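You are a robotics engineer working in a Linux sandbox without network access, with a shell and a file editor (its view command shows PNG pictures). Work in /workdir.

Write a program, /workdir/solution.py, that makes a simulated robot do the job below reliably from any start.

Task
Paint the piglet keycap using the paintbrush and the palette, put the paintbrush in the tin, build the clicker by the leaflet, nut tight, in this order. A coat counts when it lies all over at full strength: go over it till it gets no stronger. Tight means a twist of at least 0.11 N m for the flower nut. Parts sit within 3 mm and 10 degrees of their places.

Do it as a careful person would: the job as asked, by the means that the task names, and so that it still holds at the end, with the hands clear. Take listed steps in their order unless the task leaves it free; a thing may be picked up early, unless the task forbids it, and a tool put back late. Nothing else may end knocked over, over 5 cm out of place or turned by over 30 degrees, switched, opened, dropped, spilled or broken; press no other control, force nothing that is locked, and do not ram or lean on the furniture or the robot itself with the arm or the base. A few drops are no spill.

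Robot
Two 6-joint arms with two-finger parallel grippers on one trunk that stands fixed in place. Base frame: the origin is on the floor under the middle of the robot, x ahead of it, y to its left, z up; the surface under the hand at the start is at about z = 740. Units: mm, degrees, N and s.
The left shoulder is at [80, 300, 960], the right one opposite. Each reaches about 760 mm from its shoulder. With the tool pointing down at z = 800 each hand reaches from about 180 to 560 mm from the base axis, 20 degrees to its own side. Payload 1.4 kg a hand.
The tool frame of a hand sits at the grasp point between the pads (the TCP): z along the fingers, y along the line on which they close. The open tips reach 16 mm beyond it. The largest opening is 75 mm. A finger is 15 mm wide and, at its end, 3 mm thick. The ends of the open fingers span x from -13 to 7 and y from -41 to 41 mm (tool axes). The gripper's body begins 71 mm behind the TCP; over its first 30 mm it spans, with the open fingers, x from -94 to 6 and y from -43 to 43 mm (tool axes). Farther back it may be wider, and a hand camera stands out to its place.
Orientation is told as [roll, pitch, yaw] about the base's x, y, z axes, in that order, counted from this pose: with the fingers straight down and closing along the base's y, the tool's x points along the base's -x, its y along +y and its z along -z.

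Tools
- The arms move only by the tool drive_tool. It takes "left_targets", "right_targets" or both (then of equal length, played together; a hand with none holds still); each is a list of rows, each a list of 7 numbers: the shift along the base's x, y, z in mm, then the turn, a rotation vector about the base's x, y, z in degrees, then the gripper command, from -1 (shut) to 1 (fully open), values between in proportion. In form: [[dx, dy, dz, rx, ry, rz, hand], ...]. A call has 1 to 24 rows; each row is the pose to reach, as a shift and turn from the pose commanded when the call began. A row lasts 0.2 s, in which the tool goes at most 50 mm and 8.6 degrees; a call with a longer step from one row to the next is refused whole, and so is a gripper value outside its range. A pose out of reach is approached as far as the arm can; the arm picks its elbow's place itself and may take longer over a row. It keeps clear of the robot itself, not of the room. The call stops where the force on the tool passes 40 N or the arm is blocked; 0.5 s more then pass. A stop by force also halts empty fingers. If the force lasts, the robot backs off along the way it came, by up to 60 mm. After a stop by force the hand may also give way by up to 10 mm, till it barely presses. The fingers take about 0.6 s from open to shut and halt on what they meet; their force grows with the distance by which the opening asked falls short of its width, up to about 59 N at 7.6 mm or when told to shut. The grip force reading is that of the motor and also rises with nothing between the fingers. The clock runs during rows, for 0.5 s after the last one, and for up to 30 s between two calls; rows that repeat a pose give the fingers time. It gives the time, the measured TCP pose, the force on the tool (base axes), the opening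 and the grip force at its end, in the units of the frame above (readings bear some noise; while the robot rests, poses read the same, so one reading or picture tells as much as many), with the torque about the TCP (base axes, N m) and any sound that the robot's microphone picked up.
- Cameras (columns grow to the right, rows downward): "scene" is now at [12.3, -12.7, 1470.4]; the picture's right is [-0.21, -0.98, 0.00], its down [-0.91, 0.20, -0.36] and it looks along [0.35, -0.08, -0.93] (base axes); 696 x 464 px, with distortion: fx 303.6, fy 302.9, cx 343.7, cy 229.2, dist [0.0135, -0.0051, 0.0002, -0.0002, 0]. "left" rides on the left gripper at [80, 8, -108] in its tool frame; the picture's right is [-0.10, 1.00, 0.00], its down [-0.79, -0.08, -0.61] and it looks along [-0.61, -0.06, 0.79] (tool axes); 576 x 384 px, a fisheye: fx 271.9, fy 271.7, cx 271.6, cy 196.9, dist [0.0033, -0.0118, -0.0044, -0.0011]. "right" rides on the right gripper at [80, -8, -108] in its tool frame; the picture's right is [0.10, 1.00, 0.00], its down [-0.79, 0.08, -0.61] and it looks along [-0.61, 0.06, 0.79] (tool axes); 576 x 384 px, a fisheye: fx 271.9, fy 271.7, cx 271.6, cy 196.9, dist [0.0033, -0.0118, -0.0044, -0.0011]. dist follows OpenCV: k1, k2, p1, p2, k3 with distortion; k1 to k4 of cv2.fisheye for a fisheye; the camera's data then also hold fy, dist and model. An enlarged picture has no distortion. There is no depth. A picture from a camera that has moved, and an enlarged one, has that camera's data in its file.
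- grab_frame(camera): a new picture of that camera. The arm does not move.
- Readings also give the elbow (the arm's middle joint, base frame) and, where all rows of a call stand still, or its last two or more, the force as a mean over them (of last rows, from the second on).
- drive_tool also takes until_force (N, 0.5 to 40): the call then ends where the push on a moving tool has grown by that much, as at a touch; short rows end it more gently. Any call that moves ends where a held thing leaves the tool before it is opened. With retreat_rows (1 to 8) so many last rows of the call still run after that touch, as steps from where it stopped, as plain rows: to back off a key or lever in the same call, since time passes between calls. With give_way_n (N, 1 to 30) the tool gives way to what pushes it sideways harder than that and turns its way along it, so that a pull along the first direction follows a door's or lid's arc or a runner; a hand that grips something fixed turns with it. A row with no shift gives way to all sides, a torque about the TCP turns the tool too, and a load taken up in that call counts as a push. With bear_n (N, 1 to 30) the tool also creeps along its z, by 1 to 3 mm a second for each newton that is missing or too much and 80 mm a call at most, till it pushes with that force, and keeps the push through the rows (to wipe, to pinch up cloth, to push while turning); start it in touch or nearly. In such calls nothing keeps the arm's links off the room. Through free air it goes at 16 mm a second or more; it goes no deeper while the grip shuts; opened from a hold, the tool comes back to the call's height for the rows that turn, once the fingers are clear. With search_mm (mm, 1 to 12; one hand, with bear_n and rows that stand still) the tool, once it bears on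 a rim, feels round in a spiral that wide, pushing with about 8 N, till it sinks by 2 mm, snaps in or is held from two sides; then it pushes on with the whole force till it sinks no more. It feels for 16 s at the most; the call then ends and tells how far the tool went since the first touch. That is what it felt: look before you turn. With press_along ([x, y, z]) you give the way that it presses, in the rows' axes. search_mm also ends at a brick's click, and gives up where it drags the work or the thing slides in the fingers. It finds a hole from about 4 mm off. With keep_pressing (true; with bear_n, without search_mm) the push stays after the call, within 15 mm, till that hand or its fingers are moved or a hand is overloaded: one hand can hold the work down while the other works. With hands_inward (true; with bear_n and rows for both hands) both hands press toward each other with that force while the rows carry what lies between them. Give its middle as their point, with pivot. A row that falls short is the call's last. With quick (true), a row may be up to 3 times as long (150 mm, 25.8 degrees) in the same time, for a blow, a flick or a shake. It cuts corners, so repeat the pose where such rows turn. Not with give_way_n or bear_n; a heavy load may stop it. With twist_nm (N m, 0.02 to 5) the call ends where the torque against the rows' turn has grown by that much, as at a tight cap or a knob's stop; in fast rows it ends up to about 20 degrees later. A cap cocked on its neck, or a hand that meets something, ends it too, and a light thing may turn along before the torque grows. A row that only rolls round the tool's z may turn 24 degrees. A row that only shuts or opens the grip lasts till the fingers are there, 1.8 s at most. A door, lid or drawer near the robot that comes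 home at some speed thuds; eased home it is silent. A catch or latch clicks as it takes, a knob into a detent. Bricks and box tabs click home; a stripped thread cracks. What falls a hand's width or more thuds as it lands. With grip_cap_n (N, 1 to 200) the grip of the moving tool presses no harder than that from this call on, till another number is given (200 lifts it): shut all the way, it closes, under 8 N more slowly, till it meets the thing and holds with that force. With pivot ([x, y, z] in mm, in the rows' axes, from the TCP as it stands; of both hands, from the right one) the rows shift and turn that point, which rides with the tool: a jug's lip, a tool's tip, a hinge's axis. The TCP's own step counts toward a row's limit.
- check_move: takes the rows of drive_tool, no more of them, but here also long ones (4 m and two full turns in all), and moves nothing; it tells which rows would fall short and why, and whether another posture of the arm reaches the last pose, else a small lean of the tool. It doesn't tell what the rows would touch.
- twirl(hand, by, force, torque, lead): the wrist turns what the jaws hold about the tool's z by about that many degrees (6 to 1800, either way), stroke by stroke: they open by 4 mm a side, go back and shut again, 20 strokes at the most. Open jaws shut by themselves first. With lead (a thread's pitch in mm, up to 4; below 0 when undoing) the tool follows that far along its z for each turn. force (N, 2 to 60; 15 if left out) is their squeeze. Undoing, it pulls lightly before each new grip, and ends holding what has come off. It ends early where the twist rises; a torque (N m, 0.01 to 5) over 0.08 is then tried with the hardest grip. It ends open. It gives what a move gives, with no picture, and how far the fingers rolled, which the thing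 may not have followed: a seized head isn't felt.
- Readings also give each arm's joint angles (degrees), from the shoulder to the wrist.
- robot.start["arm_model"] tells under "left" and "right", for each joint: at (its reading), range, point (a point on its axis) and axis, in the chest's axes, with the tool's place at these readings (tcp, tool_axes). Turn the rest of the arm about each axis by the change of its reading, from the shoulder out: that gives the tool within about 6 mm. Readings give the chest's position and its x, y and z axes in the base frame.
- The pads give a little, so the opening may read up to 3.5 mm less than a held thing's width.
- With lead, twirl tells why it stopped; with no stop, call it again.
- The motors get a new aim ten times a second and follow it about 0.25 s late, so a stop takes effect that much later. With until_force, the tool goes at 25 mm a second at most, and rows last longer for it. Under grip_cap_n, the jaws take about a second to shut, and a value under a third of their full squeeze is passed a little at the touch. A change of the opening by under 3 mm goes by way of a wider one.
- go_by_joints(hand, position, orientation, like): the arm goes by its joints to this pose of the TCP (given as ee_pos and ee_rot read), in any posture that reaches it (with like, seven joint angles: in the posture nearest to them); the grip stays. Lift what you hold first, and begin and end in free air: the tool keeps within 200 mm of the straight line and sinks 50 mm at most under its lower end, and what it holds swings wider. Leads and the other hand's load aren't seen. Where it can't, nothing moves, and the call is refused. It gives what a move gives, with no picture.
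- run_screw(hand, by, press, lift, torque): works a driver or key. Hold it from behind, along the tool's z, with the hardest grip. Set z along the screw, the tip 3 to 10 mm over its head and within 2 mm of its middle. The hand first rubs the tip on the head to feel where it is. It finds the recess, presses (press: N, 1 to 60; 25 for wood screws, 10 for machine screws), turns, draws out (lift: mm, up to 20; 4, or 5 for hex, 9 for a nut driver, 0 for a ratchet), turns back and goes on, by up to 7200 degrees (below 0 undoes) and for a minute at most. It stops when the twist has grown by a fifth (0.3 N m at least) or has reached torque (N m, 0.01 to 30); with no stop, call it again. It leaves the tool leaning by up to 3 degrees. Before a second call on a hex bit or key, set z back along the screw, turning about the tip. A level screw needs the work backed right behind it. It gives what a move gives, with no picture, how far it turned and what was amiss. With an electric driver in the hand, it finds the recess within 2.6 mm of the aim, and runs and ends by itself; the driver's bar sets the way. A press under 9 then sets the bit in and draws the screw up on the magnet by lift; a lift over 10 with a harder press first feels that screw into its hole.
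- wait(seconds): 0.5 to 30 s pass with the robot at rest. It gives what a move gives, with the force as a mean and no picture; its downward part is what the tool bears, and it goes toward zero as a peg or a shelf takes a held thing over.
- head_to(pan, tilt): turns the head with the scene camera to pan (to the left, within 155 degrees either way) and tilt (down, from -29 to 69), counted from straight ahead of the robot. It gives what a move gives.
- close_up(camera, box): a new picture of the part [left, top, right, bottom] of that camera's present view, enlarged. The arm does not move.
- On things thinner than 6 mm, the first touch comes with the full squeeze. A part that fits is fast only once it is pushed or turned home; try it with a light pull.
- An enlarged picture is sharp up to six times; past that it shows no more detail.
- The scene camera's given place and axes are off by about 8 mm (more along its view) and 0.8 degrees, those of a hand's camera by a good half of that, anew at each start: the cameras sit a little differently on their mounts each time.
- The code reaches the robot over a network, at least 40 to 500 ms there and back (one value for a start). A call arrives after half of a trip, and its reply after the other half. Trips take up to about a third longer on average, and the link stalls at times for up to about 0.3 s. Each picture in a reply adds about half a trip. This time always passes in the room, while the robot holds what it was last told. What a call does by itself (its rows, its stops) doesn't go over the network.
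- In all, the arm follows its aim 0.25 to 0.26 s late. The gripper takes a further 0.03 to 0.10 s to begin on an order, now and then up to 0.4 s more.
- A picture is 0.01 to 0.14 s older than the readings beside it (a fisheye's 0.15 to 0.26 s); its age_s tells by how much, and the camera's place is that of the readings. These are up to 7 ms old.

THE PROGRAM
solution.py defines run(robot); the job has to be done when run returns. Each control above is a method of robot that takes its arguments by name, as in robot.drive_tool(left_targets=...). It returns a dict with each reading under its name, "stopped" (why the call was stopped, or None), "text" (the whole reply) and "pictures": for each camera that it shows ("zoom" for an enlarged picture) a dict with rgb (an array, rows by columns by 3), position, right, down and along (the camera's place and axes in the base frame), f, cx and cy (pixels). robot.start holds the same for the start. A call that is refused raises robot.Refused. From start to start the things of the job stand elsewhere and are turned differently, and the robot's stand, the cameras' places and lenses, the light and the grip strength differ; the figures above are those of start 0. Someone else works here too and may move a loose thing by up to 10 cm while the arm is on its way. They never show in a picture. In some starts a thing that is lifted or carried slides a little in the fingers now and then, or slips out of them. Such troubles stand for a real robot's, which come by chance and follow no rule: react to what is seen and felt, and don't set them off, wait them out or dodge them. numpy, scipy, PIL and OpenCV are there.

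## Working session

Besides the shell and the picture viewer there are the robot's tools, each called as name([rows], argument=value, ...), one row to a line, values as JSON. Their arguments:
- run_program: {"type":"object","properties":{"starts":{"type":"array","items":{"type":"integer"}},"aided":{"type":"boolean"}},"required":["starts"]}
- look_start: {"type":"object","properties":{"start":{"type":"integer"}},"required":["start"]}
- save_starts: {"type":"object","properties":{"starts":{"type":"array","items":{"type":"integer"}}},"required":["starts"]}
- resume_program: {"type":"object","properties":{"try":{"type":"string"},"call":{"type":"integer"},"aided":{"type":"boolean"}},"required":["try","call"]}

Start 0 reads:
clock: 0.0
left_ee_pos: [396.7, 300.4, 882.3]
left_ee_rot: [-0.2, 0.4, 0.0]
left_force: [0.2, 0.4, 0.6]
left_ft_torque: [0.01, -0.03, 0.04]
left_grip_width: 75.1
left_finger_force: 0.0
left_joint angles: [-0.2, 27.3, 0.0, 93.2, 59.9, 89.8, -0.2]
left_elbow: [200.6, 297.3, 1192.9]
right_ee_pos: [393.7, -300.5, 882.9]
right_ee_rot: [0.3, 1.1, -0.1]
right_force: [0.0, -0.7, 0.8]
right_ft_torque: [0.0, 0.03, 0.02]
right_grip_width: 74.7
right_finger_force: 0.1
right_joint angles: [-0.2, 27.2, 0.0, 93.3, 60.6, 89.7, -0.1]
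right_elbow: [203.1, -299.7, 1195.4]
chest position: [-0.1, -0.2, 960.0]
chest axes: [[1.0, 0.0, 0.0], [0.0, 1.0, 0.0], [0.0, 0.0, 1.0]]
head pan, tilt: [-12.3, 68.8]
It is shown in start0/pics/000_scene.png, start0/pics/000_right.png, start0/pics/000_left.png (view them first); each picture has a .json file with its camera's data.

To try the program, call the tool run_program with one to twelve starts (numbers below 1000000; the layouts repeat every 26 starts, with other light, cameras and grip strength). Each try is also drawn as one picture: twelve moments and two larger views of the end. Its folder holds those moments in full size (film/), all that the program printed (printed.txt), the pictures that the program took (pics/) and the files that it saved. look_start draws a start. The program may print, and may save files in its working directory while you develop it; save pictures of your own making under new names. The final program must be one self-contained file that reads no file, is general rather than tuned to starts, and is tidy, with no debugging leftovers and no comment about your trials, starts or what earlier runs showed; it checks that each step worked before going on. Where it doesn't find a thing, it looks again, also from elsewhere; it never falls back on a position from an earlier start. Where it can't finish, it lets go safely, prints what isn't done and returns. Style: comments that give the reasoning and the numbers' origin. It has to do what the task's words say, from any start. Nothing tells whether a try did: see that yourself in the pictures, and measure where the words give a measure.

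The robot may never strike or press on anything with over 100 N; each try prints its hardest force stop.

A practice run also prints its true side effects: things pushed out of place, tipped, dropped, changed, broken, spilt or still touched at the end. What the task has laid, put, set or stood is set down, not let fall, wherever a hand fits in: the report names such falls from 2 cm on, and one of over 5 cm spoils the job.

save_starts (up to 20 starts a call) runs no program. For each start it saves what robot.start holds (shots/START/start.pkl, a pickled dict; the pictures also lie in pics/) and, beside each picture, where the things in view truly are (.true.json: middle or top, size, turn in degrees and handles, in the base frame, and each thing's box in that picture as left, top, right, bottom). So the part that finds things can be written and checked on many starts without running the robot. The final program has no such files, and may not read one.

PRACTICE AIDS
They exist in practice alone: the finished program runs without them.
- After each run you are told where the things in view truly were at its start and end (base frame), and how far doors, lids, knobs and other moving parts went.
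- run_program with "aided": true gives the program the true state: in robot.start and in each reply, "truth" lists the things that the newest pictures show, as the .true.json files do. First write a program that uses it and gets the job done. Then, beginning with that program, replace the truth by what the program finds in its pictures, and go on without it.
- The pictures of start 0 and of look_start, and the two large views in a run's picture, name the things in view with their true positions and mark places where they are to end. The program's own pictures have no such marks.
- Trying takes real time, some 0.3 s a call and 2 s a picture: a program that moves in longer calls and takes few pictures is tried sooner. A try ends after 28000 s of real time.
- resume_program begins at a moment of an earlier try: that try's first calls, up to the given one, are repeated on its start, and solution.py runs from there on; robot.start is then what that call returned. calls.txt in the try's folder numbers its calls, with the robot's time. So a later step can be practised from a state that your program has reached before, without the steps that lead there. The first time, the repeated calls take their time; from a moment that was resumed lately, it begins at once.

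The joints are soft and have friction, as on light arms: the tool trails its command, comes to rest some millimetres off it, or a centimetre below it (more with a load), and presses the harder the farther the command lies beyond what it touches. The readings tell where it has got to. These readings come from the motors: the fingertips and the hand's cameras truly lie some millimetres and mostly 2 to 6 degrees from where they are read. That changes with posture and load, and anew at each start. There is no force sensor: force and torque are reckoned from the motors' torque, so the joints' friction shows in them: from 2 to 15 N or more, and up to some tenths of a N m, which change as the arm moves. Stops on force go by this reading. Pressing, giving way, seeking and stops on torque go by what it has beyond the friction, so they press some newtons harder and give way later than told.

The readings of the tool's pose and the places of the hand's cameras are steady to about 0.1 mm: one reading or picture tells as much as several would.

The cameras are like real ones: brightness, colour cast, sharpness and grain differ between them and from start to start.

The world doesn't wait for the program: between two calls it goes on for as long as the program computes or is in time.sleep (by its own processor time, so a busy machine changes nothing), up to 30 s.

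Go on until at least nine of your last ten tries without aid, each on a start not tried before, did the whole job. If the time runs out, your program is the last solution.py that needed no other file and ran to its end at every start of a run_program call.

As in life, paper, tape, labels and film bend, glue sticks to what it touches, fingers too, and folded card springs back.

```bash
cd /workdir; ls -laR . | head -50; cat start0/pics/*.json; nproc; free -g; python3 -c "import cv2, scipy, numpy; print(cv2.__version__, scipy.__version__, numpy.__version__)"; python3 --version
```

```text
.:
total 16
drwxr-xr-x  4 agent agent 4096 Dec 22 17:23 .
drwxr-xr-x 22 root  root  4096 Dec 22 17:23 ..
drwxr-xr-x  2 agent agent 4096 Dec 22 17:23 pics
drwxr-xr-x  3 agent agent 4096 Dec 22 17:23 start0

./pics:
total 8
drwxr-xr-x 2 agent agent 4096 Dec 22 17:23 .
drwxr-xr-x 4 agent agent 4096 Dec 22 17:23 ..

./start0:
total 12
drwxr-xr-x 3 agent agent 4096 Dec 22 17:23 .
drwxr-xr-x 4 agent agent 4096 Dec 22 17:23 ..
drwxr-xr-x 2 agent agent 4096 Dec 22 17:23 pics

./start0/pics:
total 944
drwxr-xr-x 2 agent agent   4096 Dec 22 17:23 .
drwxr-xr-x 3 agent agent   4096 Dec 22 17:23 ..
-rw-r--r-- 1 agent agent    275 Jan  1  1970 000_left.json
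-rw-r--r-- 1 agent agent 257643 Jan  1  1970 000_left.png
-rw-r--r-- 1 agent agent    274 Jan  1  1970 000_right.json
-rw-r--r-- 1 agent agent 279054 Jan  1  1970 000_right.png
-rw-r--r-- 1 agent agent    272 Jan  1  1970 000_scene.json
-rw-r--r-- 1 agent agent 402974 Jan  1  1970 000_scene.png
{"position": [318.0, 308.9, 991.4], "right": [0.0988, 0.9951, -0.0035], "down": [0.7912, -0.0765, 0.6067], "along": [0.6035, -0.0627, -0.7949], "f": 271.9, "cx": 271.6, "cy": 196.9, "fy": 271.7, "dist": [0.0033, -0.0118, -0.0044, -0.0011], "model": "fisheye", "age_s": 0.186}{"position": [314.8, -308.8, 990.9], "right": [-0.0938, 0.9956, 0.0073], "down": [0.7988, 0.0708, 0.5975], "along": [0.5943, 0.0618, -0.8018], "f": 271.9, "cx": 271.6, "cy": 196.9, "fy": 271.7, "dist": [0.0033, -0.0118, -0.0044, -0.0011], "model": "fisheye", "age_s": 0.195}{"position": [12.3, -12.7, 1470.4], "right": [-0.2134, -0.977, 0.0], "down": [-0.9106, 0.1989, -0.3624], "along": [0.354, -0.0773, -0.932], "f": 303.6, "cx": 343.7, "cy": 229.2, "fy": 302.9, "dist": [0.0135, -0.0051, 0.0002, -0.0002, 0], "model": "radial", "age_s": 0.039}2
               total        used        free      shared  buff/cache   available
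Mem:               3           0           3           0           0           3
Swap:              0           0           0
4.12.0 1.16.1 2.3.5
Python 3.13.15
```

View /workdir/start0/pics/000_scene.png

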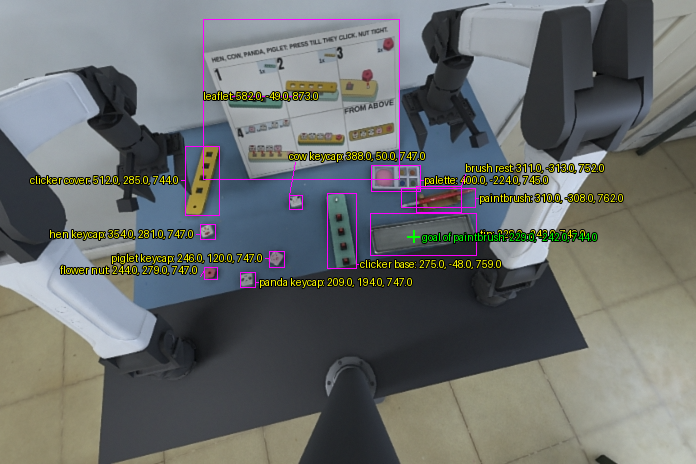

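View /workdir/start0/pics/000_right.png

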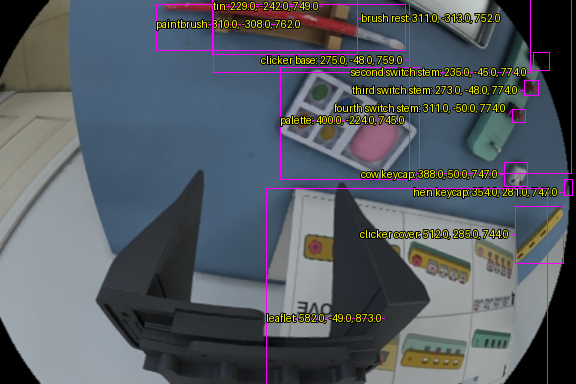

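View /workdir/start0/pics/000_left.png

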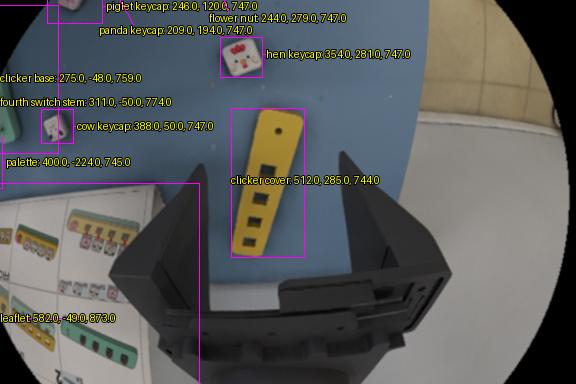

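save_starts(starts=[0,1,2,3,4,5,6,7,8,9,10,11,12,13,14,15,16,17,18,19])

```text
shots/0: start.pkl, pics/000_scene.true.json, pics/000_right.true.json, pics/000_left.true.json
shots/1: start.pkl, pics/000_scene.true.json, pics/000_right.true.json, pics/000_left.true.json
shots/2: start.pkl, pics/000_scene.true.json, pics/000_right.true.json, pics/000_left.true.json
shots/3: start.pkl, pics/000_scene.true.json, pics/000_right.true.json, pics/000_left.true.json
shots/4: start.pkl, pics/000_scene.true.json, pics/000_right.true.json, pics/000_left.true.json
shots/5: start.pkl, pics/000_scene.true.json, pics/000_right.true.json, pics/000_left.true.json
shots/6: start.pkl, pics/000_scene.true.json, pics/000_right.true.json, pics/000_left.true.json
shots/7: start.pkl, pics/000_scene.true.json, pics/000_right.true.json, pics/000_left.true.json
shots/8: start.pkl, pics/000_scene.true.json, pics/000_right.true.json, pics/000_left.true.json
shots/9: start.pkl, pics/000_scene.true.json, pics/000_right.true.json, pics/000_left.true.json
shots/10: start.pkl, pics/000_scene.true.json, pics/000_right.true.json, pics/000_left.true.json
shots/11: start.pkl, pics/000_scene.true.json, pics/000_right.true.json, pics/000_left.true.json
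shots/12: start.pkl, pics/000_scene.true.json, pics/000_right.true.json, pics/000_left.true.json
shots/13: start.pkl, pics/000_scene.true.json, pics/000_right.true.json, pics/000_left.true.json
shots/14: start.pkl, pics/000_scene.true.json, pics/000_right.true.json, pics/000_left.true.json
shots/15: start.pkl, pics/000_scene.true.json, pics/000_right.true.json, pics/000_left.true.json
shots/16: start.pkl, pics/000_scene.true.json, pics/000_right.true.json, pics/000_left.true.json
shots/17: start.pkl, pics/000_scene.true.json, pics/000_right.true.json, pics/000_left.true.json
shots/18: start.pkl, pics/000_scene.true.json, pics/000_right.true.json, pics/000_left.true.json
shots/19: start.pkl, pics/000_scene.true.json, pics/000_right.true.json, pics/000_left.true.json
```

save_starts(starts=[20,21,22,23,24,25,26,27,28,29,30,31])

```text
shots/20: start.pkl, pics/000_scene.true.json, pics/000_right.true.json, pics/000_left.true.json
shots/21: start.pkl, pics/000_scene.true.json, pics/000_right.true.json, pics/000_left.true.json
shots/22: start.pkl, pics/000_scene.true.json, pics/000_right.true.json, pics/000_left.true.json
shots/23: start.pkl, pics/000_scene.true.json, pics/000_right.true.json, pics/000_left.true.json
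shots/24: start.pkl, pics/000_scene.true.json, pics/000_right.true.json, pics/000_left.true.json
shots/25: start.pkl, pics/000_scene.true.json, pics/000_right.true.json, pics/000_left.true.json
shots/26: start.pkl, pics/000_scene.true.json, pics/000_right.true.json, pics/000_left.true.json
shots/27: start.pkl, pics/000_scene.true.json, pics/000_right.true.json, pics/000_left.true.json
shots/28: start.pkl, pics/000_scene.true.json, pics/000_right.true.json, pics/000_left.true.json
shots/29: start.pkl, pics/000_scene.true.json, pics/000_right.true.json, pics/000_left.true.json
shots/30: start.pkl, pics/000_scene.true.json, pics/000_right.true.json, pics/000_left.true.json
shots/31: start.pkl, pics/000_scene.true.json, pics/000_right.true.json, pics/000_left.true.json
```

```bash
cd /workdir; ls shots/0/pics; python3 -c "
import pickle,json
d=pickle.load(open('shots/0/start.pkl','rb'))
for k,v in d.items():
    if k=='pictures':
        for c,p in v.items(): print(c,{a:(b.shape if a=='rgb' else b) for a,b in p.items()})
    else: print(k,':',v)
"; cat shots/0/pics/000_scene.true.json
```

```text
000_left.json
000_left.png
000_left.true.json
000_right.json
000_right.png
000_right.true.json
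000_scene.json
000_scene.png
000_scene.true.json
stopped : None
text : clock: 0.0
left_ee_pos: [396.7, 300.4, 882.3]
left_ee_rot: [-0.2, 0.4, 0.0]
left_force: [0.2, 0.4, 0.6]
left_ft_torque: [0.01, -0.03, 0.04]
left_grip_width: 75.1
left_finger_force: 0.0
left_joint angles: [-0.2, 27.3, 0.0, 93.2, 59.9, 89.8, -0.2]
left_elbow: [200.6, 297.3, 1192.9]
right_ee_pos: [393.7, -300.5, 882.9]
right_ee_rot: [0.3, 1.1, -0.1]
right_force: [0.0, -0.7, 0.8]
right_ft_torque: [0.0, 0.03, 0.02]
right_grip_width: 74.7
right_finger_force: 0.1
right_joint angles: [-0.2, 27.2, 0.0, 93.3, 60.6, 89.7, -0.1]
right_elbow: [203.1, -299.7, 1195.4]
chest position: [-0.1, -0.2, 960.0]
chest axes: [[1.0, 0.0, 0.0], [0.0, 1.0, 0.0], [0.0, 0.0, 1.0]]
head pan, tilt: [-12.3, 68.8]
clock : 0.0
left_ee_pos : [396.7, 300.4, 882.3]
left_ee_rot : [-0.2, 0.4, 0.0]
left_force : [0.2, 0.4, 0.6]
left_ft_torque : [0.01, -0.03, 0.04]
left_grip_width : 75.1
left_finger_force : 0.0
left_joint angles : [-0.2, 27.3, 0.0, 93.2, 59.9, 89.8, -0.2]
left_elbow : [200.6, 297.3, 1192.9]
right_ee_pos : [393.7, -300.5, 882.9]
right_ee_rot : [0.3, 1.1, -0.1]
right_force : [0.0, -0.7, 0.8]
right_ft_torque : [0.0, 0.03, 0.02]
right_grip_width : 74.7
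right_finger_force : 0.1
right_joint angles : [-0.2, 27.2, 0.0, 93.3, 60.6, 89.7, -0.1]
right_elbow : [203.1, -299.7, 1195.4]
chest position : [-0.1, -0.2, 960.0]
chest axes : [[1.0, 0.0, 0.0], [0.0, 1.0, 0.0], [0.0, 0.0, 1.0]]
head pan, tilt : [-12.3, 68.8]
scene {'position': array([  12.3,  -12.7, 1470.4]), 'right': array([-0.2134, -0.977 ,  0.    ]), 'down': array([-0.9106,  0.1989, -0.3624]), 'along': array([ 0.354 , -0.0773, -0.932 ]), 'f': 303.6, 'cx': 343.7, 'cy': 229.2, 'fy': 302.9, 'dist': array([ 0.0135, -0.0051,  0.0002, -0.0002,  0.    ]), 'model': 'radial', 'age_s': 0.039, 'rgb': (464, 696, 3)}
right {'position': array([ 314.8, -308.8,  990.9]), 'right': array([-0.0938,  0.9956,  0.0073]), 'down': array([0.7988, 0.0708, 0.5975]), 'along': array([ 0.5943,  0.0618, -0.8018]), 'f': 271.9, 'cx': 271.6, 'cy': 196.9, 'fy': 271.7, 'dist': array([ 0.0033, -0.0118, -0.0044, -0.0011]), 'model': 'fisheye', 'age_s': 0.195, 'rgb': (384, 576, 3)}
left {'position': array([318. , 308.9, 991.4]), 'right': array([ 0.0988,  0.9951, -0.0035]), 'down': array([ 0.7912, -0.0765,  0.6067]), 'along': array([ 0.6035, -0.0627, -0.7949]), 'f': 271.9, 'cx': 271.6, 'cy': 196.9, 'fy': 271.7, 'dist': array([ 0.0033, -0.0118, -0.0044, -0.0011]), 'model': 'fisheye', 'age_s': 0.186, 'rgb': (384, 576, 3)}
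arm_model : {'left': {'at': [-0.17, 27.25, 0.0, 93.19, 59.94, 89.77, -0.16], 'range': [[-148.0, 173.0], [-88.0, 118.0], [0.0, 0.0], [2.0, 175.0], [-88.0, 88.0], [2.0, 178.0], [-118.0, 118.0]], 'point': [[60.0, 300.0, -40.9], [80.0, 300.0, 0.0], [80.0, 300.0, 0.0], [200.9, 300.4, 234.7], [442.5, 301.1, 162.3], [481.5, 301.2, 88.0], [441.8, 301.0, 53.0]], 'axis': [[0.0, 0.0, -1.0], [-0.0029, 1.0, 0.0], [0.0, 0.0, 0.0], [-0.0029, 1.0, 0.0], [-0.0029, 1.0, 0.0], [1.0, 0.0029, -0.0067], [0.0067, 0.0041, 1.0]], 'slides': [False, False, False, False, False, False, False], 'tcp': [396.9, 300.4, -77.7], 'tool_axes': [[-1.0, -0.0001, 0.0067], [-0.0002, 1.0, -0.0041], [-0.0067, -0.0041, -1.0]]}, 'right': {'at': [-0.18, 27.21, 0.0, 93.26, 60.6, 89.74, -0.07], 'range': [[-148.0, 173.0], [-88.0, 118.0], [0.0, 0.0], [2.0, 175.0], [-88.0, 88.0], [2.0, 178.0], [-118.0, 118.0]], 'point': [[60.0, -300.0, -40.9], [80.0, -300.0, 0.0], [80.0, -300.0, 0.0], [200.7, -300.4, 234.8], [442.3, -301.2, 162.3], [480.4, -301.3, 87.5], [440.3, -301.0, 53.0]], 'axis': [[0.0, 0.0, 1.0], [0.0032, 1.0, 0.0], [0.0, 0.0, 0.0], [0.0032, 1.0, 0.0], [0.0032, 1.0, 0.0], [-0.9998, 0.0032, 0.0187], [-0.0187, 0.0045, -0.9998]], 'slides': [False, False, False, False, False, False, False], 'tcp': [393.8, -300.4, -77.2], 'tool_axes': [[-0.9998, 0.002, 0.0187], [0.0021, 1.0, 0.0045], [-0.0187, 0.0045, -0.9998]]}}
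{"time_s": 0.0, "things": [{"name": "paintbrush", "centre": [310.0, -308.0, 762.0], "size": [9.0, 9.0, 200.0], "yaw": 2.0, "tilt": 90, "foot_top_z": [757.0, 768.0], "box": [401, 188, 475, 207]}, {"name": "piglet keycap", "centre": [246.0, 120.0, 747.0], "size": [29.0, 29.0, 14.0], "yaw": -40.0, "tilt": 0, "foot_top_z": [740.0, 754.0], "box": [269, 251, 284, 267]}, {"name": "palette", "centre": [400.0, -224.0, 745.0], "size": [126.0, 72.0, 10.0], "yaw": -104.0, "tilt": 0, "foot_top_z": [740.0, 750.0], "box": [371, 165, 420, 191]}, {"name": "tin", "top": [229.0, -242.0, 744.0], "size": [242.0, 62.0], "yaw": -94.0}, {"name": "clicker base", "centre": [275.0, -48.0, 759.0], "size": [215.0, 48.0, 38.0], "yaw": -4.0, "tilt": 0, "foot_top_z": [740.0, 778.0], "box": [327, 193, 356, 268]}, {"name": "clicker cover", "centre": [512.0, 285.0, 744.0], "size": [211.0, 44.0, 9.0], "yaw": 163.0, "tilt": 0, "foot_top_z": [740.0, 749.0], "box": [185, 146, 219, 215]}, {"name": "flower nut", "centre": [244.0, 279.0, 747.0], "size": [27.0, 27.0, 14.0], "yaw": 67.0, "tilt": 0, "foot_top_z": [740.0, 754.0], "box": [204, 267, 217, 279]}, {"name": "hen keycap", "centre": [354.0, 281.0, 747.0], "size": [29.0, 29.0, 14.0], "yaw": 106.0, "tilt": 0, "foot_top_z": [740.0, 754.0], "box": [200, 224, 215, 239]}, {"name": "cow keycap", "centre": [388.0, 50.0, 747.0], "size": [29.0, 29.0, 14.0], "yaw": -85.0, "tilt": 0, "foot_top_z": [740.0, 754.0], "box": [289, 195, 302, 209]}, {"name": "panda keycap", "centre": [209.0, 194.0, 747.0], "size": [29.0, 29.0, 14.0], "yaw": -91.0, "tilt": 0, "foot_top_z": [740.0, 754.0], "box": [240, 272, 255, 287]}, {"name": "brush rest", "centre": [311.0, -313.0, 752.0], "size": [110.0, 40.0, 24.0], "yaw": -88.0, "tilt": 0, "foot_top_z": [740.0, 764.0], "box": [416, 186, 461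, 212]}, {"name": "tin", "centre": [229.0, -242.0, 749.0], "size": [250.0, 70.0, 18.0], "yaw": -94.0, "tilt": 0, "foot_top_z": [740.0, 758.0], "box": [370, 213, 476, 255]}, {"name": "fourth switch stem", "centre": [311.0, -50.0, 774.0], "moves": "slides", "axis": [0.0, 0.0, -1.0], "now": -0.0, "shut_open": [0.0, 3.0]}, {"name": "third switch stem", "centre": [273.0, -48.0, 774.0], "moves": "slides", "axis": [0.0, 0.0, -1.0], "now": -0.0, "shut_open": [0.0, 3.0]}, {"name": "leaflet", "centre": [582.0, -49.0, 873.0], "size": [420.0, 193.0, 265.0], "yaw": -90.0, "tilt": 0, "foot_top_z": [740.0, 1005.0], "box": [203, 19, 399, 179]}, {"name": "second switch stem", "centre": [235.0, -45.0, 774.0], "moves": "slides", "axis": [0.0, 0.0, -1.0], "now": -0.0, "shut_open": [0.0, 3.0]}]}
```

```bash
cd /workdir; mkdir -p dev view; cat > dev/tab.py <<'E'
import json,pickle
names=['clicker base','clicker cover','flower nut','piglet keycap','hen keycap','cow keycap','panda keycap','paintbrush','brush rest','palette','tin','leaflet']
for s in range(32):
    T={}
    for c in ['scene','left','right']:
        for t in json.load(open(f'shots/{s}/pics/000_{c}.true.json'))['things']:
            if 'centre' in t: T.setdefault(t['name'],t)
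    d=pickle.load(open(f'shots/{s}/start.pkl','rb'))
    print(s,d['head pan, tilt'],d['left_ee_pos'],d['right_ee_pos'], d['chest position'])
    print('   ',' | '.join(f"{n.split()[0] if 'click' not in n else n.split()[1]} {T[n]['centre'][0]:.0f},{T[n]['centre'][1]:.0f},{T[n]['centre'][2]:.0f} y{T[n]['yaw']:.0f}" for n in T if 'stem' not in n))
    print('   ',{n:T[n]['size'] for n in T if 'size' in T[n] and n in ['clicker base','clicker cover','flower nut','piglet keycap','paintbrush','palette','tin']})
E
python3 dev/tab.py
python3 -c "
import cv2,numpy as np,pickle
for k in range(0,32,8):
    ims=[]
    for s in range(k,k+8):
        d=pickle.load(open(f'shots/{s}/start.pkl','rb'))
        im=d['pictures']['scene']['rgb'][:330,100:600,::-1].copy()
        cv2.putText(im,str(s),(5,25),0,0.8,(0,0,255),2)
        ims.append(im)
    ims.append(ims[0]*0)
    cv2.imwrite(f'view/ov{k}.png',np.vstack([np.hstack(ims[i:i+3]) for i in (0,3,6)]))
"
```

```text
0 [-12.3, 68.8] [396.7, 300.4, 882.3] [393.7, -300.5, 882.9] [-0.1, -0.2, 960.0]
    paintbrush 310,-308,762 y2 | piglet 246,120,747 y-40 | palette 400,-224,745 y-104 | base 275,-48,759 y-4 | cover 512,285,744 y163 | flower 244,279,747 y67 | hen 354,281,747 y106 | cow 388,50,747 y-85 | panda 209,194,747 y-91 | brush 311,-313,752 y-88 | tin 229,-242,749 y-94 | leaflet 582,-49,873 y-90
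    {'paintbrush': [9.0, 9.0, 200.0], 'piglet keycap': [29.0, 29.0, 14.0], 'palette': [126.0, 72.0, 10.0], 'clicker base': [215.0, 48.0, 38.0], 'clicker cover': [211.0, 44.0, 9.0], 'flower nut': [27.0, 27.0, 14.0], 'tin': [250.0, 70.0, 18.0]}
1 [-16.9, 65.2] [397.6, 301.8, 882.9] [397.9, -299.4, 883.1] [-0.1, 0.0, 960.1]
    paintbrush 353,-355,762 y16 | piglet 329,-52,747 y47 | palette 516,-421,745 y-159 | base 305,-182,759 y-162 | cover 481,221,744 y-111 | flower 344,238,747 y-98 | hen 376,126,747 y-151 | cow 449,-48,747 y-8 | panda 364,24,747 y21 | brush 355,-360,752 y-74 | tin 255,-383,749 y-93
    {'paintbrush': [9.0, 9.0, 200.0], 'piglet keycap': [29.0, 29.0, 14.0], 'palette': [126.0, 72.0, 10.0], 'clicker base': [215.0, 48.0, 38.0], 'clicker cover': [211.0, 44.0, 9.0], 'flower nut': [27.0, 27.0, 14.0], 'tin': [250.0, 70.0, 18.0]}
2 [-14.9, 66.7] [397.6, 300.5, 883.3] [398.0, -302.0, 882.5] [0.1, -0.0, 960.1]
    paintbrush 410,-324,762 y4 | piglet 424,61,747 y139 | palette 499,-232,745 y-78 | base 403,-66,759 y-12 | cover 561,159,744 y-66 | flower 343,375,747 y132 | hen 344,172,747 y43 | cow 460,128,747 y118 | panda 278,217,747 y95 | brush 411,-329,752 y-86 | tin 333,-280,749 y-91
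    {'paintbrush': [9.0, 9.0, 200.0], 'piglet keycap': [29.0, 29.0, 14.0], 'palette': [126.0, 72.0, 10.0], 'clicker base': [215.0, 48.0, 38.0], 'clicker cover': [211.0, 44.0, 9.0], 'flower nut': [27.0, 27.0, 14.0], 'tin': [250.0, 70.0, 18.0]}
3 [2.4, 66.5] [397.0, 302.6, 882.8] [397.5, -298.1, 882.3] [-0.1, 0.0, 959.9]
    paintbrush 467,-361,762 y2 | piglet 428,-91,747 y-21 | palette 560,-393,745 y-75 | base 518,-135,759 y-90 | cover 351,198,744 y-86 | flower 577,255,747 y70 | hen 478,66,747 y9 | cow 514,130,747 y158 | panda 423,174,747 y-71 | tin 363,-374,749 y-96 | brush 468,-366,752 y-88
    {'paintbrush': [9.0, 9.0, 200.0], 'piglet keycap': [29.0, 29.0, 14.0], 'palette': [126.0, 72.0, 10.0], 'clicker base': [215.0, 48.0, 38.0], 'clicker cover': [211.0, 44.0, 9.0], 'flower nut': [27.0, 27.0, 14.0], 'tin': [250.0, 70.0, 18.0]}
4 [-0.8, 63.6] [398.7, 298.1, 883.3] [397.3, -300.4, 882.9] [0.0, -0.0, 960.0]
    paintbrush 314,-168,762 y1 | piglet 324,124,747 y-7 | palette 475,-348,745 y-119 | base 387,115,759 y91 | cover 494,345,744 y-45 | flower 294,281,747 y-115 | hen 259,354,747 y-61 | cow 258,155,747 y86 | panda 301,225,747 y153 | brush 315,-173,752 y-89 | tin 209,-276,749 y-94
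    {'paintbrush': [9.0, 9.0, 200.0], 'piglet keycap': [29.0, 29.0, 14.0], 'palette': [126.0, 72.0, 10.0], 'clicker base': [215.0, 48.0, 38.0], 'clicker cover': [211.0, 44.0, 9.0], 'flower nut': [27.0, 27.0, 14.0], 'tin': [250.0, 70.0, 18.0]}
5 [-10.3, 64.3] [396.8, 300.5, 880.1] [396.9, -299.4, 883.0] [-0.3, 0.1, 960.0]
    paintbrush 372,-278,762 y0 | piglet 279,-13,747 y9 | palette 459,-279,745 y-91 | base 469,-83,759 y89 | cover 524,248,744 y-110 | flower 327,358,747 y71 | hen 303,181,747 y-12 | cow 423,168,747 y-74 | panda 298,127,747 y141 | brush 372,-283,752 y-90 | tin 281,-339,749 y-91
    {'paintbrush': [9.0, 9.0, 200.0], 'piglet keycap': [29.0, 29.0, 14.0], 'palette': [126.0, 72.0, 10.0], 'clicker base': [215.0, 48.0, 38.0], 'clicker cover': [211.0, 44.0, 9.0], 'flower nut': [27.0, 27.0, 14.0], 'tin': [250.0, 70.0, 18.0]}
6 [-9.9, 47.8] [397.7, 302.0, 882.7] [398.4, -297.8, 882.3] [-0.0, 0.2, 960.0]
    paintbrush 463,-365,762 y21 | piglet 418,-96,747 y-7 | palette 586,-434,745 y-78 | base 491,-196,759 y-1 | cover 677,180,744 y159 | flower 394,106,747 y21 | hen 539,77,747 y46 | cow 488,-74,747 y18 | panda 455,95,747 y-42 | tin 345,-375,749 y-89 | brush 466,-370,752 y-69
    {'paintbrush': [9.0, 9.0, 200.0], 'piglet keycap': [29.0, 29.0, 14.0], 'palette': [126.0, 72.0, 10.0], 'clicker base': [215.0, 48.0, 38.0], 'clicker cover': [211.0, 44.0, 9.0], 'flower nut': [27.0, 27.0, 14.0], 'tin': [250.0, 70.0, 18.0]}
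7 [-26.3, 65.3] [397.0, 302.0, 882.5] [397.5, -297.6, 882.1] [-0.0, -0.0, 960.2]
    paintbrush 364,-377,762 y14 | piglet 310,-27,747 y-87 | palette 464,-335,745 y92 | base 400,-63,759 y75 | cover 581,197,744 y-26 | flower 331,243,747 y142 | hen 423,163,747 y-48 | cow 320,104,747 y125 | panda 315,22,747 y4 | brush 365,-382,752 y-76 | tin 264,-359,749 y-98 | leaflet 623,-138,873 y-91
    {'paintbrush': [9.0, 9.0, 200.0], 'piglet keycap': [29.0, 29.0, 14.0], 'palette': [126.0, 72.0, 10.0], 'clicker base': [215.0, 48.0, 38.0], 'clicker cover': [211.0, 44.0, 9.0], 'flower nut': [27.0, 27.0, 14.0], 'tin': [250.0, 70.0, 18.0]}
8 [4.9, 63.4] [398.1, 301.6, 882.1] [396.8, -301.8, 882.7] [-0.1, -0.0, 959.9]
    paintbrush 384,-278,762 y-11 | piglet 408,132,747 y-81 | palette 561,-237,745 y-4 | base 432,-40,759 y98 | cover 481,235,744 y-85 | flower 451,440,747 y154 | hen 278,255,747 y-5 | cow 366,274,747 y119 | panda 300,326,747 y-29 | brush 384,-283,752 y-101 | tin 247,-130,749 y87
    {'paintbrush': [9.0, 9.0, 200.0], 'piglet keycap': [29.0, 29.0, 14.0], 'palette': [126.0, 72.0, 10.0], 'clicker base': [215.0, 48.0, 38.0], 'clicker cover': [211.0, 44.0, 9.0], 'flower nut': [27.0, 27.0, 14.0], 'tin': [250.0, 70.0, 18.0]}
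9 [-15.4, 62.7] [395.0, 299.4, 883.9] [397.2, -299.6, 882.3] [-0.0, 0.0, 960.0]
    paintbrush 446,-242,762 y19 | piglet 337,102,747 y24 | palette 584,-275,745 y-11 | base 468,15,759 y-90 | cover 539,100,744 y-95 | flower 522,363,747 y-7 | hen 372,206,747 y-176 | cow 460,159,747 y-10 | panda 323,276,747 y-152 | brush 448,-247,752 y-71 | tin 309,-283,749 y-94
    {'paintbrush': [9.0, 9.0, 200.0], 'piglet keycap': [29.0, 29.0, 14.0], 'palette': [126.0, 72.0, 10.0], 'clicker base': [215.0, 48.0, 38.0], 'clicker cover': [211.0, 44.0, 9.0], 'flower nut': [27.0, 27.0, 14.0], 'tin': [250.0, 70.0, 18.0]}
10 [-25.0, 68.8] [399.7, 300.0, 881.7] [396.8, -302.2, 882.5] [-0.1, -0.0, 960.0]
    paintbrush 415,-327,762 y26 | piglet 336,28,747 y104 | palette 384,-134,745 y-129 | base 211,-26,759 y-91 | cover 502,200,744 y3 | flower 266,150,747 y-80 | hen 383,111,747 y-66 | cow 434,-22,747 y-113 | panda 237,208,747 y-152 | brush 418,-331,752 y-64 | tin 212,-326,749 y95 | leaflet 581,-103,873 y-90
    {'paintbrush': [9.0, 9.0, 200.0], 'piglet keycap': [29.0, 29.0, 14.0], 'palette': [126.0, 72.0, 10.0], 'clicker base': [215.0, 48.0, 38.0], 'clicker cover': [211.0, 44.0, 9.0], 'flower nut': [27.0, 27.0, 14.0], 'tin': [250.0, 70.0, 18.0]}
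11 [-8.3, 54.3] [398.8, 300.7, 883.0] [398.0, -302.2, 882.4] [0.2, -0.1, 959.9]
    paintbrush 345,-297,762 y-9 | piglet 443,91,747 y-3 | palette 463,-259,745 y106 | base 404,-76,759 y22 | cover 538,328,744 y77 | flower 346,329,747 y50 | hen 292,158,747 y-126 | cow 419,173,747 y-66 | panda 314,219,747 y-138 | brush 345,-302,752 y-99 | tin 242,-324,749 y-91
    {'paintbrush': [9.0, 9.0, 200.0], 'piglet keycap': [29.0, 29.0, 14.0], 'palette': [126.0, 72.0, 10.0], 'clicker base': [215.0, 48.0, 38.0], 'clicker cover': [211.0, 44.0, 9.0], 'flower nut': [27.0, 27.0, 14.0], 'tin': [250.0, 70.0, 18.0]}
12 [4.6, 68.8] [399.5, 297.6, 882.5] [397.1, -299.2, 882.7] [0.0, 0.1, 959.9]
    paintbrush 362,-340,762 y0 | piglet 322,31,747 y-24 | palette 444,-270,745 y-82 | base 375,-65,759 y-163 | cover 522,243,744 y-85 | flower 420,315,747 y148 | hen 296,171,747 y63 | cow 450,109,747 y20 | panda 290,278,747 y-7 | brush 363,-345,752 y-90 | tin 278,-325,749 y-89
    {'paintbrush': [9.0, 9.0, 200.0], 'piglet keycap': [29.0, 29.0, 14.0], 'palette': [126.0, 72.0, 10.0], 'clicker base': [215.0, 48.0, 38.0], 'clicker cover': [211.0, 44.0, 9.0], 'flower nut': [27.0, 27.0, 14.0], 'tin': [250.0, 70.0, 18.0]}
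13 [-3.8, 59.2] [400.2, 300.6, 891.4] [400.2, -302.0, 882.3] [-0.1, 0.0, 959.9]
    paintbrush 450,-326,762 y-2 | piglet 323,-64,747 y90 | palette 580,-438,745 y-155 | base 504,-63,759 y-65 | cover 438,276,744 y-2 | flower 384,207,747 y-99 | hen 327,196,747 y30 | cow 581,114,747 y165 | panda 322,-2,747 y-95 | brush 450,-331,752 y-92 | tin 307,-325,749 y-95
    {'paintbrush': [9.0, 9.0, 200.0], 'piglet keycap': [29.0, 29.0, 14.0], 'palette': [126.0, 72.0, 10.0], 'clicker base': [215.0, 48.0, 38.0], 'clicker cover': [211.0, 44.0, 9.0], 'flower nut': [27.0, 27.0, 14.0], 'tin': [250.0, 70.0, 18.0]}
14 [-8.5, 59.5] [399.9, 298.1, 881.7] [400.3, -302.3, 882.3] [0.1, -0.1, 959.8]
    paintbrush 369,-217,762 y-3 | piglet 279,148,747 y-94 | palette 522,-306,745 y14 | base 313,25,759 y25 | cover 426,330,744 y-93 | hen 356,392,747 y101 | cow 376,180,747 y98 | panda 436,174,747 y-98 | brush 369,-222,752 y-93 | tin 282,-212,749 y-91 | leaflet 609,136,873 y-93
    {'paintbrush': [9.0, 9.0, 200.0], 'piglet keycap': [29.0, 29.0, 14.0], 'palette': [126.0, 72.0, 10.0], 'clicker base': [215.0, 48.0, 38.0], 'clicker cover': [211.0, 44.0, 9.0], 'tin': [250.0, 70.0, 18.0]}
15 [-1.1, 57.0] [392.7, 300.5, 888.3] [397.0, -300.2, 882.6] [0.1, -0.1, 959.8]
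    paintbrush 462,-240,762 y0 | piglet 531,110,747 y22 | palette 555,-182,745 y71 | base 459,-35,759 y18 | cover 617,365,744 y-79 | flower 389,326,747 y-96 | hen 378,178,747 y-123 | cow 539,184,747 y-157 | panda 322,239,747 y-83 | tin 375,-264,749 y-98 | brush 463,-245,752 y-90
    {'paintbrush': [9.0, 9.0, 200.0], 'piglet keycap': [29.0, 29.0, 14.0], 'palette': [126.0, 72.0, 10.0], 'clicker base': [215.0, 48.0, 38.0], 'clicker cover': [211.0, 44.0, 9.0], 'flower nut': [27.0, 27.0, 14.0], 'tin': [250.0, 70.0, 18.0]}
16 [0.5, 54.5] [396.7, 300.1, 883.1] [397.4, -299.8, 882.4] [0.1, -0.0, 959.9]
    paintbrush 410,-240,762 y-7 | piglet 395,86,747 y-108 | palette 509,-231,745 y-72 | base 297,21,759 y111 | cover 337,364,744 y-75 | flower 422,360,747 y-48 | hen 497,279,747 y-63 | cow 473,54,747 y148 | panda 400,153,747 y87 | brush 410,-245,752 y-97 | tin 300,-273,749 y-93
    {'paintbrush': [9.0, 9.0, 200.0], 'piglet keycap': [29.0, 29.0, 14.0], 'palette': [126.0, 72.0, 10.0], 'clicker base': [215.0, 48.0, 38.0], 'clicker cover': [211.0, 44.0, 9.0], 'flower nut': [27.0, 27.0, 14.0], 'tin': [250.0, 70.0, 18.0]}
17 [2.4, 62.1] [397.8, 300.9, 883.3] [396.7, -299.4, 882.9] [-0.0, -0.1, 960.0]
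    paintbrush 427,-259,762 y-3 | piglet 306,18,747 y-51 | palette 580,-356,745 y-37 | base 450,-11,759 y108 | cover 576,333,744 y-122 | flower 388,238,747 y-5 | hen 276,233,747 y-64 | cow 483,198,747 y21 | panda 360,124,747 y13 | brush 427,-264,752 y-93 | tin 265,-238,749 y-97
    {'paintbrush': [9.0, 9.0, 200.0], 'piglet keycap': [29.0, 29.0, 14.0], 'palette': [126.0, 72.0, 10.0], 'clicker base': [215.0, 48.0, 38.0], 'clicker cover': [211.0, 44.0, 9.0], 'flower nut': [27.0, 27.0, 14.0], 'tin': [250.0, 70.0, 18.0]}
18 [-9.5, 63.4] [397.8, 299.6, 883.3] [397.6, -302.2, 882.4] [-0.2, -0.1, 960.1]
    paintbrush 357,-230,762 y3 | piglet 372,-70,747 y85 | palette 482,-375,745 y-104 | base 256,-11,759 y87 | cover 504,272,744 y97 | flower 434,256,747 y-5 | hen 394,145,747 y-65 | cow 479,-63,747 y-17 | panda 329,74,747 y-44 | brush 358,-235,752 y-87 | tin 271,-365,749 y-95 | leaflet 626,-70,873 y-87
    {'paintbrush': [9.0, 9.0, 200.0], 'piglet keycap': [29.0, 29.0, 14.0], 'palette': [126.0, 72.0, 10.0], 'clicker base': [215.0, 48.0, 38.0], 'clicker cover': [211.0, 44.0, 9.0], 'flower nut': [27.0, 27.0, 14.0], 'tin': [250.0, 70.0, 18.0]}
19 [-16.3, 56.0] [398.0, 300.4, 883.3] [397.6, -300.1, 882.5] [-0.0, -0.0, 960.0]
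    paintbrush 369,-339,762 y6 | piglet 360,98,747 y33 | palette 463,-219,745 y89 | base 443,-14,759 y-87 | cover 524,234,744 y-171 | flower 377,184,747 y144 | hen 268,247,747 y-87 | cow 280,47,747 y-65 | panda 316,159,747 y35 | brush 370,-344,752 y-84 | tin 276,-300,749 y-96 | leaflet 630,-98,873 y-89
    {'paintbrush': [9.0, 9.0, 200.0], 'piglet keycap': [29.0, 29.0, 14.0], 'palette': [126.0, 72.0, 10.0], 'clicker base': [215.0, 48.0, 38.0], 'clicker cover': [211.0, 44.0, 9.0], 'flower nut': [27.0, 27.0, 14.0], 'tin': [250.0, 70.0, 18.0]}
20 [-7.5, 56.3] [399.3, 299.5, 882.9] [393.6, -301.8, 882.7] [-0.1, 0.2, 960.1]
    paintbrush 361,-269,762 y8 | piglet 291,107,747 y-67 | palette 474,-334,745 y89 | base 345,-36,759 y3 | cover 533,313,744 y174 | flower 249,247,747 y143 | hen 432,190,747 y154 | cow 382,50,747 y-87 | panda 408,135,747 y-72 | brush 362,-274,752 y-82 | tin 282,-215,749 y-89
    {'paintbrush': [9.0, 9.0, 200.0], 'piglet keycap': [29.0, 29.0, 14.0], 'palette': [126.0, 72.0, 10.0], 'clicker base': [215.0, 48.0, 38.0], 'clicker cover': [211.0, 44.0, 9.0], 'flower nut': [27.0, 27.0, 14.0], 'tin': [250.0, 70.0, 18.0]}
21 [-1.7, 55.0] [401.2, 300.0, 882.3] [398.0, -299.3, 882.4] [0.1, -0.1, 960.2]
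    paintbrush 552,-197,762 y3 | piglet 424,190,747 y-119 | palette 666,-218,745 y95 | base 425,-6,759 y-10 | cover 556,368,744 y-89 | flower 352,332,747 y135 | hen 559,179,747 y-82 | cow 490,250,747 y50 | panda 447,370,747 y-137 | tin 346,-198,749 y-89 | brush 553,-202,752 y-87
    {'paintbrush': [9.0, 9.0, 200.0], 'piglet keycap': [29.0, 29.0, 14.0], 'palette': [126.0, 72.0, 10.0], 'clicker base': [215.0, 48.0, 38.0], 'clicker cover': [211.0, 44.0, 9.0], 'flower nut': [27.0, 27.0, 14.0], 'tin': [250.0, 70.0, 18.0]}
22 [-10.9, 60.8] [397.7, 299.3, 883.1] [398.3, -301.1, 882.9] [0.0, 0.0, 959.9]
    paintbrush 434,-300,762 y-1 | piglet 382,51,747 y-93 | palette 515,-276,745 y-97 | base 372,-50,759 y19 | cover 514,164,744 y86 | flower 452,197,747 y-87 | hen 354,224,747 y-170 | cow 524,1,747 y-9 | panda 361,127,747 y-119 | brush 435,-305,752 y-91 | tin 339,-380,749 y-91
    {'paintbrush': [9.0, 9.0, 200.0], 'piglet keycap': [29.0, 29.0, 14.0], 'palette': [126.0, 72.0, 10.0], 'clicker base': [215.0, 48.0, 38.0], 'clicker cover': [211.0, 44.0, 9.0], 'flower nut': [27.0, 27.0, 14.0], 'tin': [250.0, 70.0, 18.0]}
23 [-7.8, 52.4] [397.8, 300.8, 882.7] [397.4, -298.3, 882.0] [-0.0, -0.1, 960.1]
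    paintbrush 412,-391,762 y-2 | piglet 360,-69,747 y-110 | palette 501,-342,745 y-103 | base 433,-163,759 y-161 | cover 516,102,744 y-94 | flower 371,156,747 y166 | hen 437,39,747 y116 | cow 453,-53,747 y-25 | panda 290,-63,747 y159 | brush 413,-396,752 y-92 | tin 323,-372,749 y-81
    {'paintbrush': [9.0, 9.0, 200.0], 'piglet keycap': [29.0, 29.0, 14.0], 'palette': [126.0, 72.0, 10.0], 'clicker base': [215.0, 48.0, 38.0], 'clicker cover': [211.0, 44.0, 9.0], 'flower nut': [27.0, 27.0, 14.0], 'tin': [250.0, 70.0, 18.0]}
24 [-7.8, 56.1] [400.3, 301.7, 882.3] [398.0, -298.8, 882.9] [0.1, -0.1, 959.9]
    paintbrush 456,-296,762 y18 | piglet 518,20,747 y-109 | palette 555,-361,745 y87 | base 418,-126,759 y0 | cover 676,233,744 y-160 | flower 572,336,747 y-76 | hen 451,178,747 y170 | cow 572,-26,747 y168 | panda 402,242,747 y90 | tin 360,-299,749 y-94 | brush 458,-300,752 y-72
    {'paintbrush': [9.0, 9.0, 200.0], 'piglet keycap': [29.0, 29.0, 14.0], 'palette': [126.0, 72.0, 10.0], 'clicker base': [215.0, 48.0, 38.0], 'clicker cover': [211.0, 44.0, 9.0], 'flower nut': [27.0, 27.0, 14.0], 'tin': [250.0, 70.0, 18.0]}
25 [-9.6, 62.2] [397.0, 299.5, 883.0] [398.2, -299.9, 882.2] [0.0, -0.0, 960.0]
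    paintbrush 385,-336,762 y28 | piglet 383,106,747 y-23 | palette 410,-93,745 y-26 | base 306,28,759 y-169 | cover 473,226,744 y-80 | flower 343,368,747 y-42 | hen 350,240,747 y10 | cow 361,183,747 y-88 | panda 299,140,747 y128 | brush 387,-340,752 y-62 | tin 267,-255,749 y-94
    {'paintbrush': [9.0, 9.0, 200.0], 'piglet keycap': [29.0, 29.0, 14.0], 'palette': [126.0, 72.0, 10.0], 'clicker base': [215.0, 48.0, 38.0], 'clicker cover': [211.0, 44.0, 9.0], 'flower nut': [27.0, 27.0, 14.0], 'tin': [250.0, 70.0, 18.0]}
26 [4.5, 61.8] [397.0, 299.8, 882.3] [393.7, -300.3, 882.8] [-0.1, -0.1, 960.1]
    paintbrush 310,-308,762 y2 | piglet 246,120,747 y-40 | palette 400,-224,745 y-104 | base 275,-48,759 y-4 | cover 512,285,744 y163 | flower 244,279,747 y67 | hen 354,281,747 y106 | cow 388,50,747 y-85 | panda 209,194,747 y-91 | brush 311,-313,752 y-88 | tin 229,-242,749 y-94 | leaflet 582,-49,873 y-90
    {'paintbrush': [9.0, 9.0, 200.0], 'piglet keycap': [29.0, 29.0, 14.0], 'palette': [126.0, 72.0, 10.0], 'clicker base': [215.0, 48.0, 38.0], 'clicker cover': [211.0, 44.0, 9.0], 'flower nut': [27.0, 27.0, 14.0], 'tin': [250.0, 70.0, 18.0]}
27 [-15.2, 62.9] [398.1, 298.1, 882.8] [398.1, -299.2, 883.1] [-0.1, 0.2, 959.9]
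    paintbrush 353,-355,762 y16 | piglet 329,-52,747 y47 | palette 516,-421,745 y-159 | base 305,-182,759 y-162 | cover 481,221,744 y-111 | flower 344,238,747 y-98 | hen 376,126,747 y-151 | cow 449,-48,747 y-8 | panda 364,24,747 y21 | brush 355,-360,752 y-74 | tin 255,-383,749 y-93
    {'paintbrush': [9.0, 9.0, 200.0], 'piglet keycap': [29.0, 29.0, 14.0], 'palette': [126.0, 72.0, 10.0], 'clicker base': [215.0, 48.0, 38.0], 'clicker cover': [211.0, 44.0, 9.0], 'flower nut': [27.0, 27.0, 14.0], 'tin': [250.0, 70.0, 18.0]}
28 [1.3, 60.7] [397.3, 301.9, 883.2] [398.3, -300.1, 882.7] [-0.2, -0.1, 960.1]
    paintbrush 410,-324,762 y4 | piglet 424,61,747 y139 | palette 499,-232,745 y-78 | base 403,-66,759 y-12 | cover 561,159,744 y-66 | flower 343,375,747 y132 | hen 344,172,747 y43 | cow 460,128,747 y118 | panda 278,217,747 y95 | brush 411,-329,752 y-86 | tin 333,-280,749 y-91
    {'paintbrush': [9.0, 9.0, 200.0], 'piglet keycap': [29.0, 29.0, 14.0], 'palette': [126.0, 72.0, 10.0], 'clicker base': [215.0, 48.0, 38.0], 'clicker cover': [211.0, 44.0, 9.0], 'flower nut': [27.0, 27.0, 14.0], 'tin': [250.0, 70.0, 18.0]}
29 [-12.4, 58.1] [397.0, 300.6, 882.3] [397.9, -299.4, 882.5] [-0.0, 0.0, 959.8]
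    paintbrush 467,-361,762 y2 | piglet 428,-91,747 y-21 | palette 560,-393,745 y-75 | base 518,-135,759 y-90 | cover 351,198,744 y-86 | flower 577,255,747 y70 | hen 478,66,747 y9 | cow 514,130,747 y158 | panda 423,174,747 y-71 | tin 363,-374,749 y-96 | brush 468,-366,752 y-88
    {'paintbrush': [9.0, 9.0, 200.0], 'piglet keycap': [29.0, 29.0, 14.0], 'palette': [126.0, 72.0, 10.0], 'clicker base': [215.0, 48.0, 38.0], 'clicker cover': [211.0, 44.0, 9.0], 'flower nut': [27.0, 27.0, 14.0], 'tin': [250.0, 70.0, 18.0]}
30 [-1.3, 68.8] [399.4, 300.7, 882.2] [397.2, -298.9, 882.4] [-0.0, 0.0, 960.0]
    paintbrush 314,-168,762 y1 | piglet 324,124,747 y-7 | palette 475,-348,745 y-119 | base 387,115,759 y91 | cover 494,345,744 y-45 | flower 294,281,747 y-115 | hen 259,354,747 y-61 | cow 258,155,747 y86 | panda 301,225,747 y153 | brush 315,-173,752 y-89 | tin 209,-276,749 y-94
    {'paintbrush': [9.0, 9.0, 200.0], 'piglet keycap': [29.0, 29.0, 14.0], 'palette': [126.0, 72.0, 10.0], 'clicker base': [215.0, 48.0, 38.0], 'clicker cover': [211.0, 44.0, 9.0], 'flower nut': [27.0, 27.0, 14.0], 'tin': [250.0, 70.0, 18.0]}
31 [-2.6, 61.9] [397.4, 300.2, 880.5] [397.0, -302.1, 882.3] [0.1, -0.0, 960.0]
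    paintbrush 372,-278,762 y0 | piglet 279,-13,747 y9 | palette 459,-279,745 y-91 | base 469,-83,759 y89 | cover 524,248,744 y-110 | flower 327,358,747 y71 | hen 303,181,747 y-12 | cow 423,168,747 y-74 | panda 298,127,747 y141 | brush 372,-283,752 y-90 | tin 281,-339,749 y-91
    {'paintbrush': [9.0, 9.0, 200.0], 'piglet keycap': [29.0, 29.0, 14.0], 'palette': [126.0, 72.0, 10.0], 'clicker base': [215.0, 48.0, 38.0], 'clicker cover': [211.0, 44.0, 9.0], 'flower nut': [27.0, 27.0, 14.0], 'tin': [250.0, 70.0, 18.0]}
```

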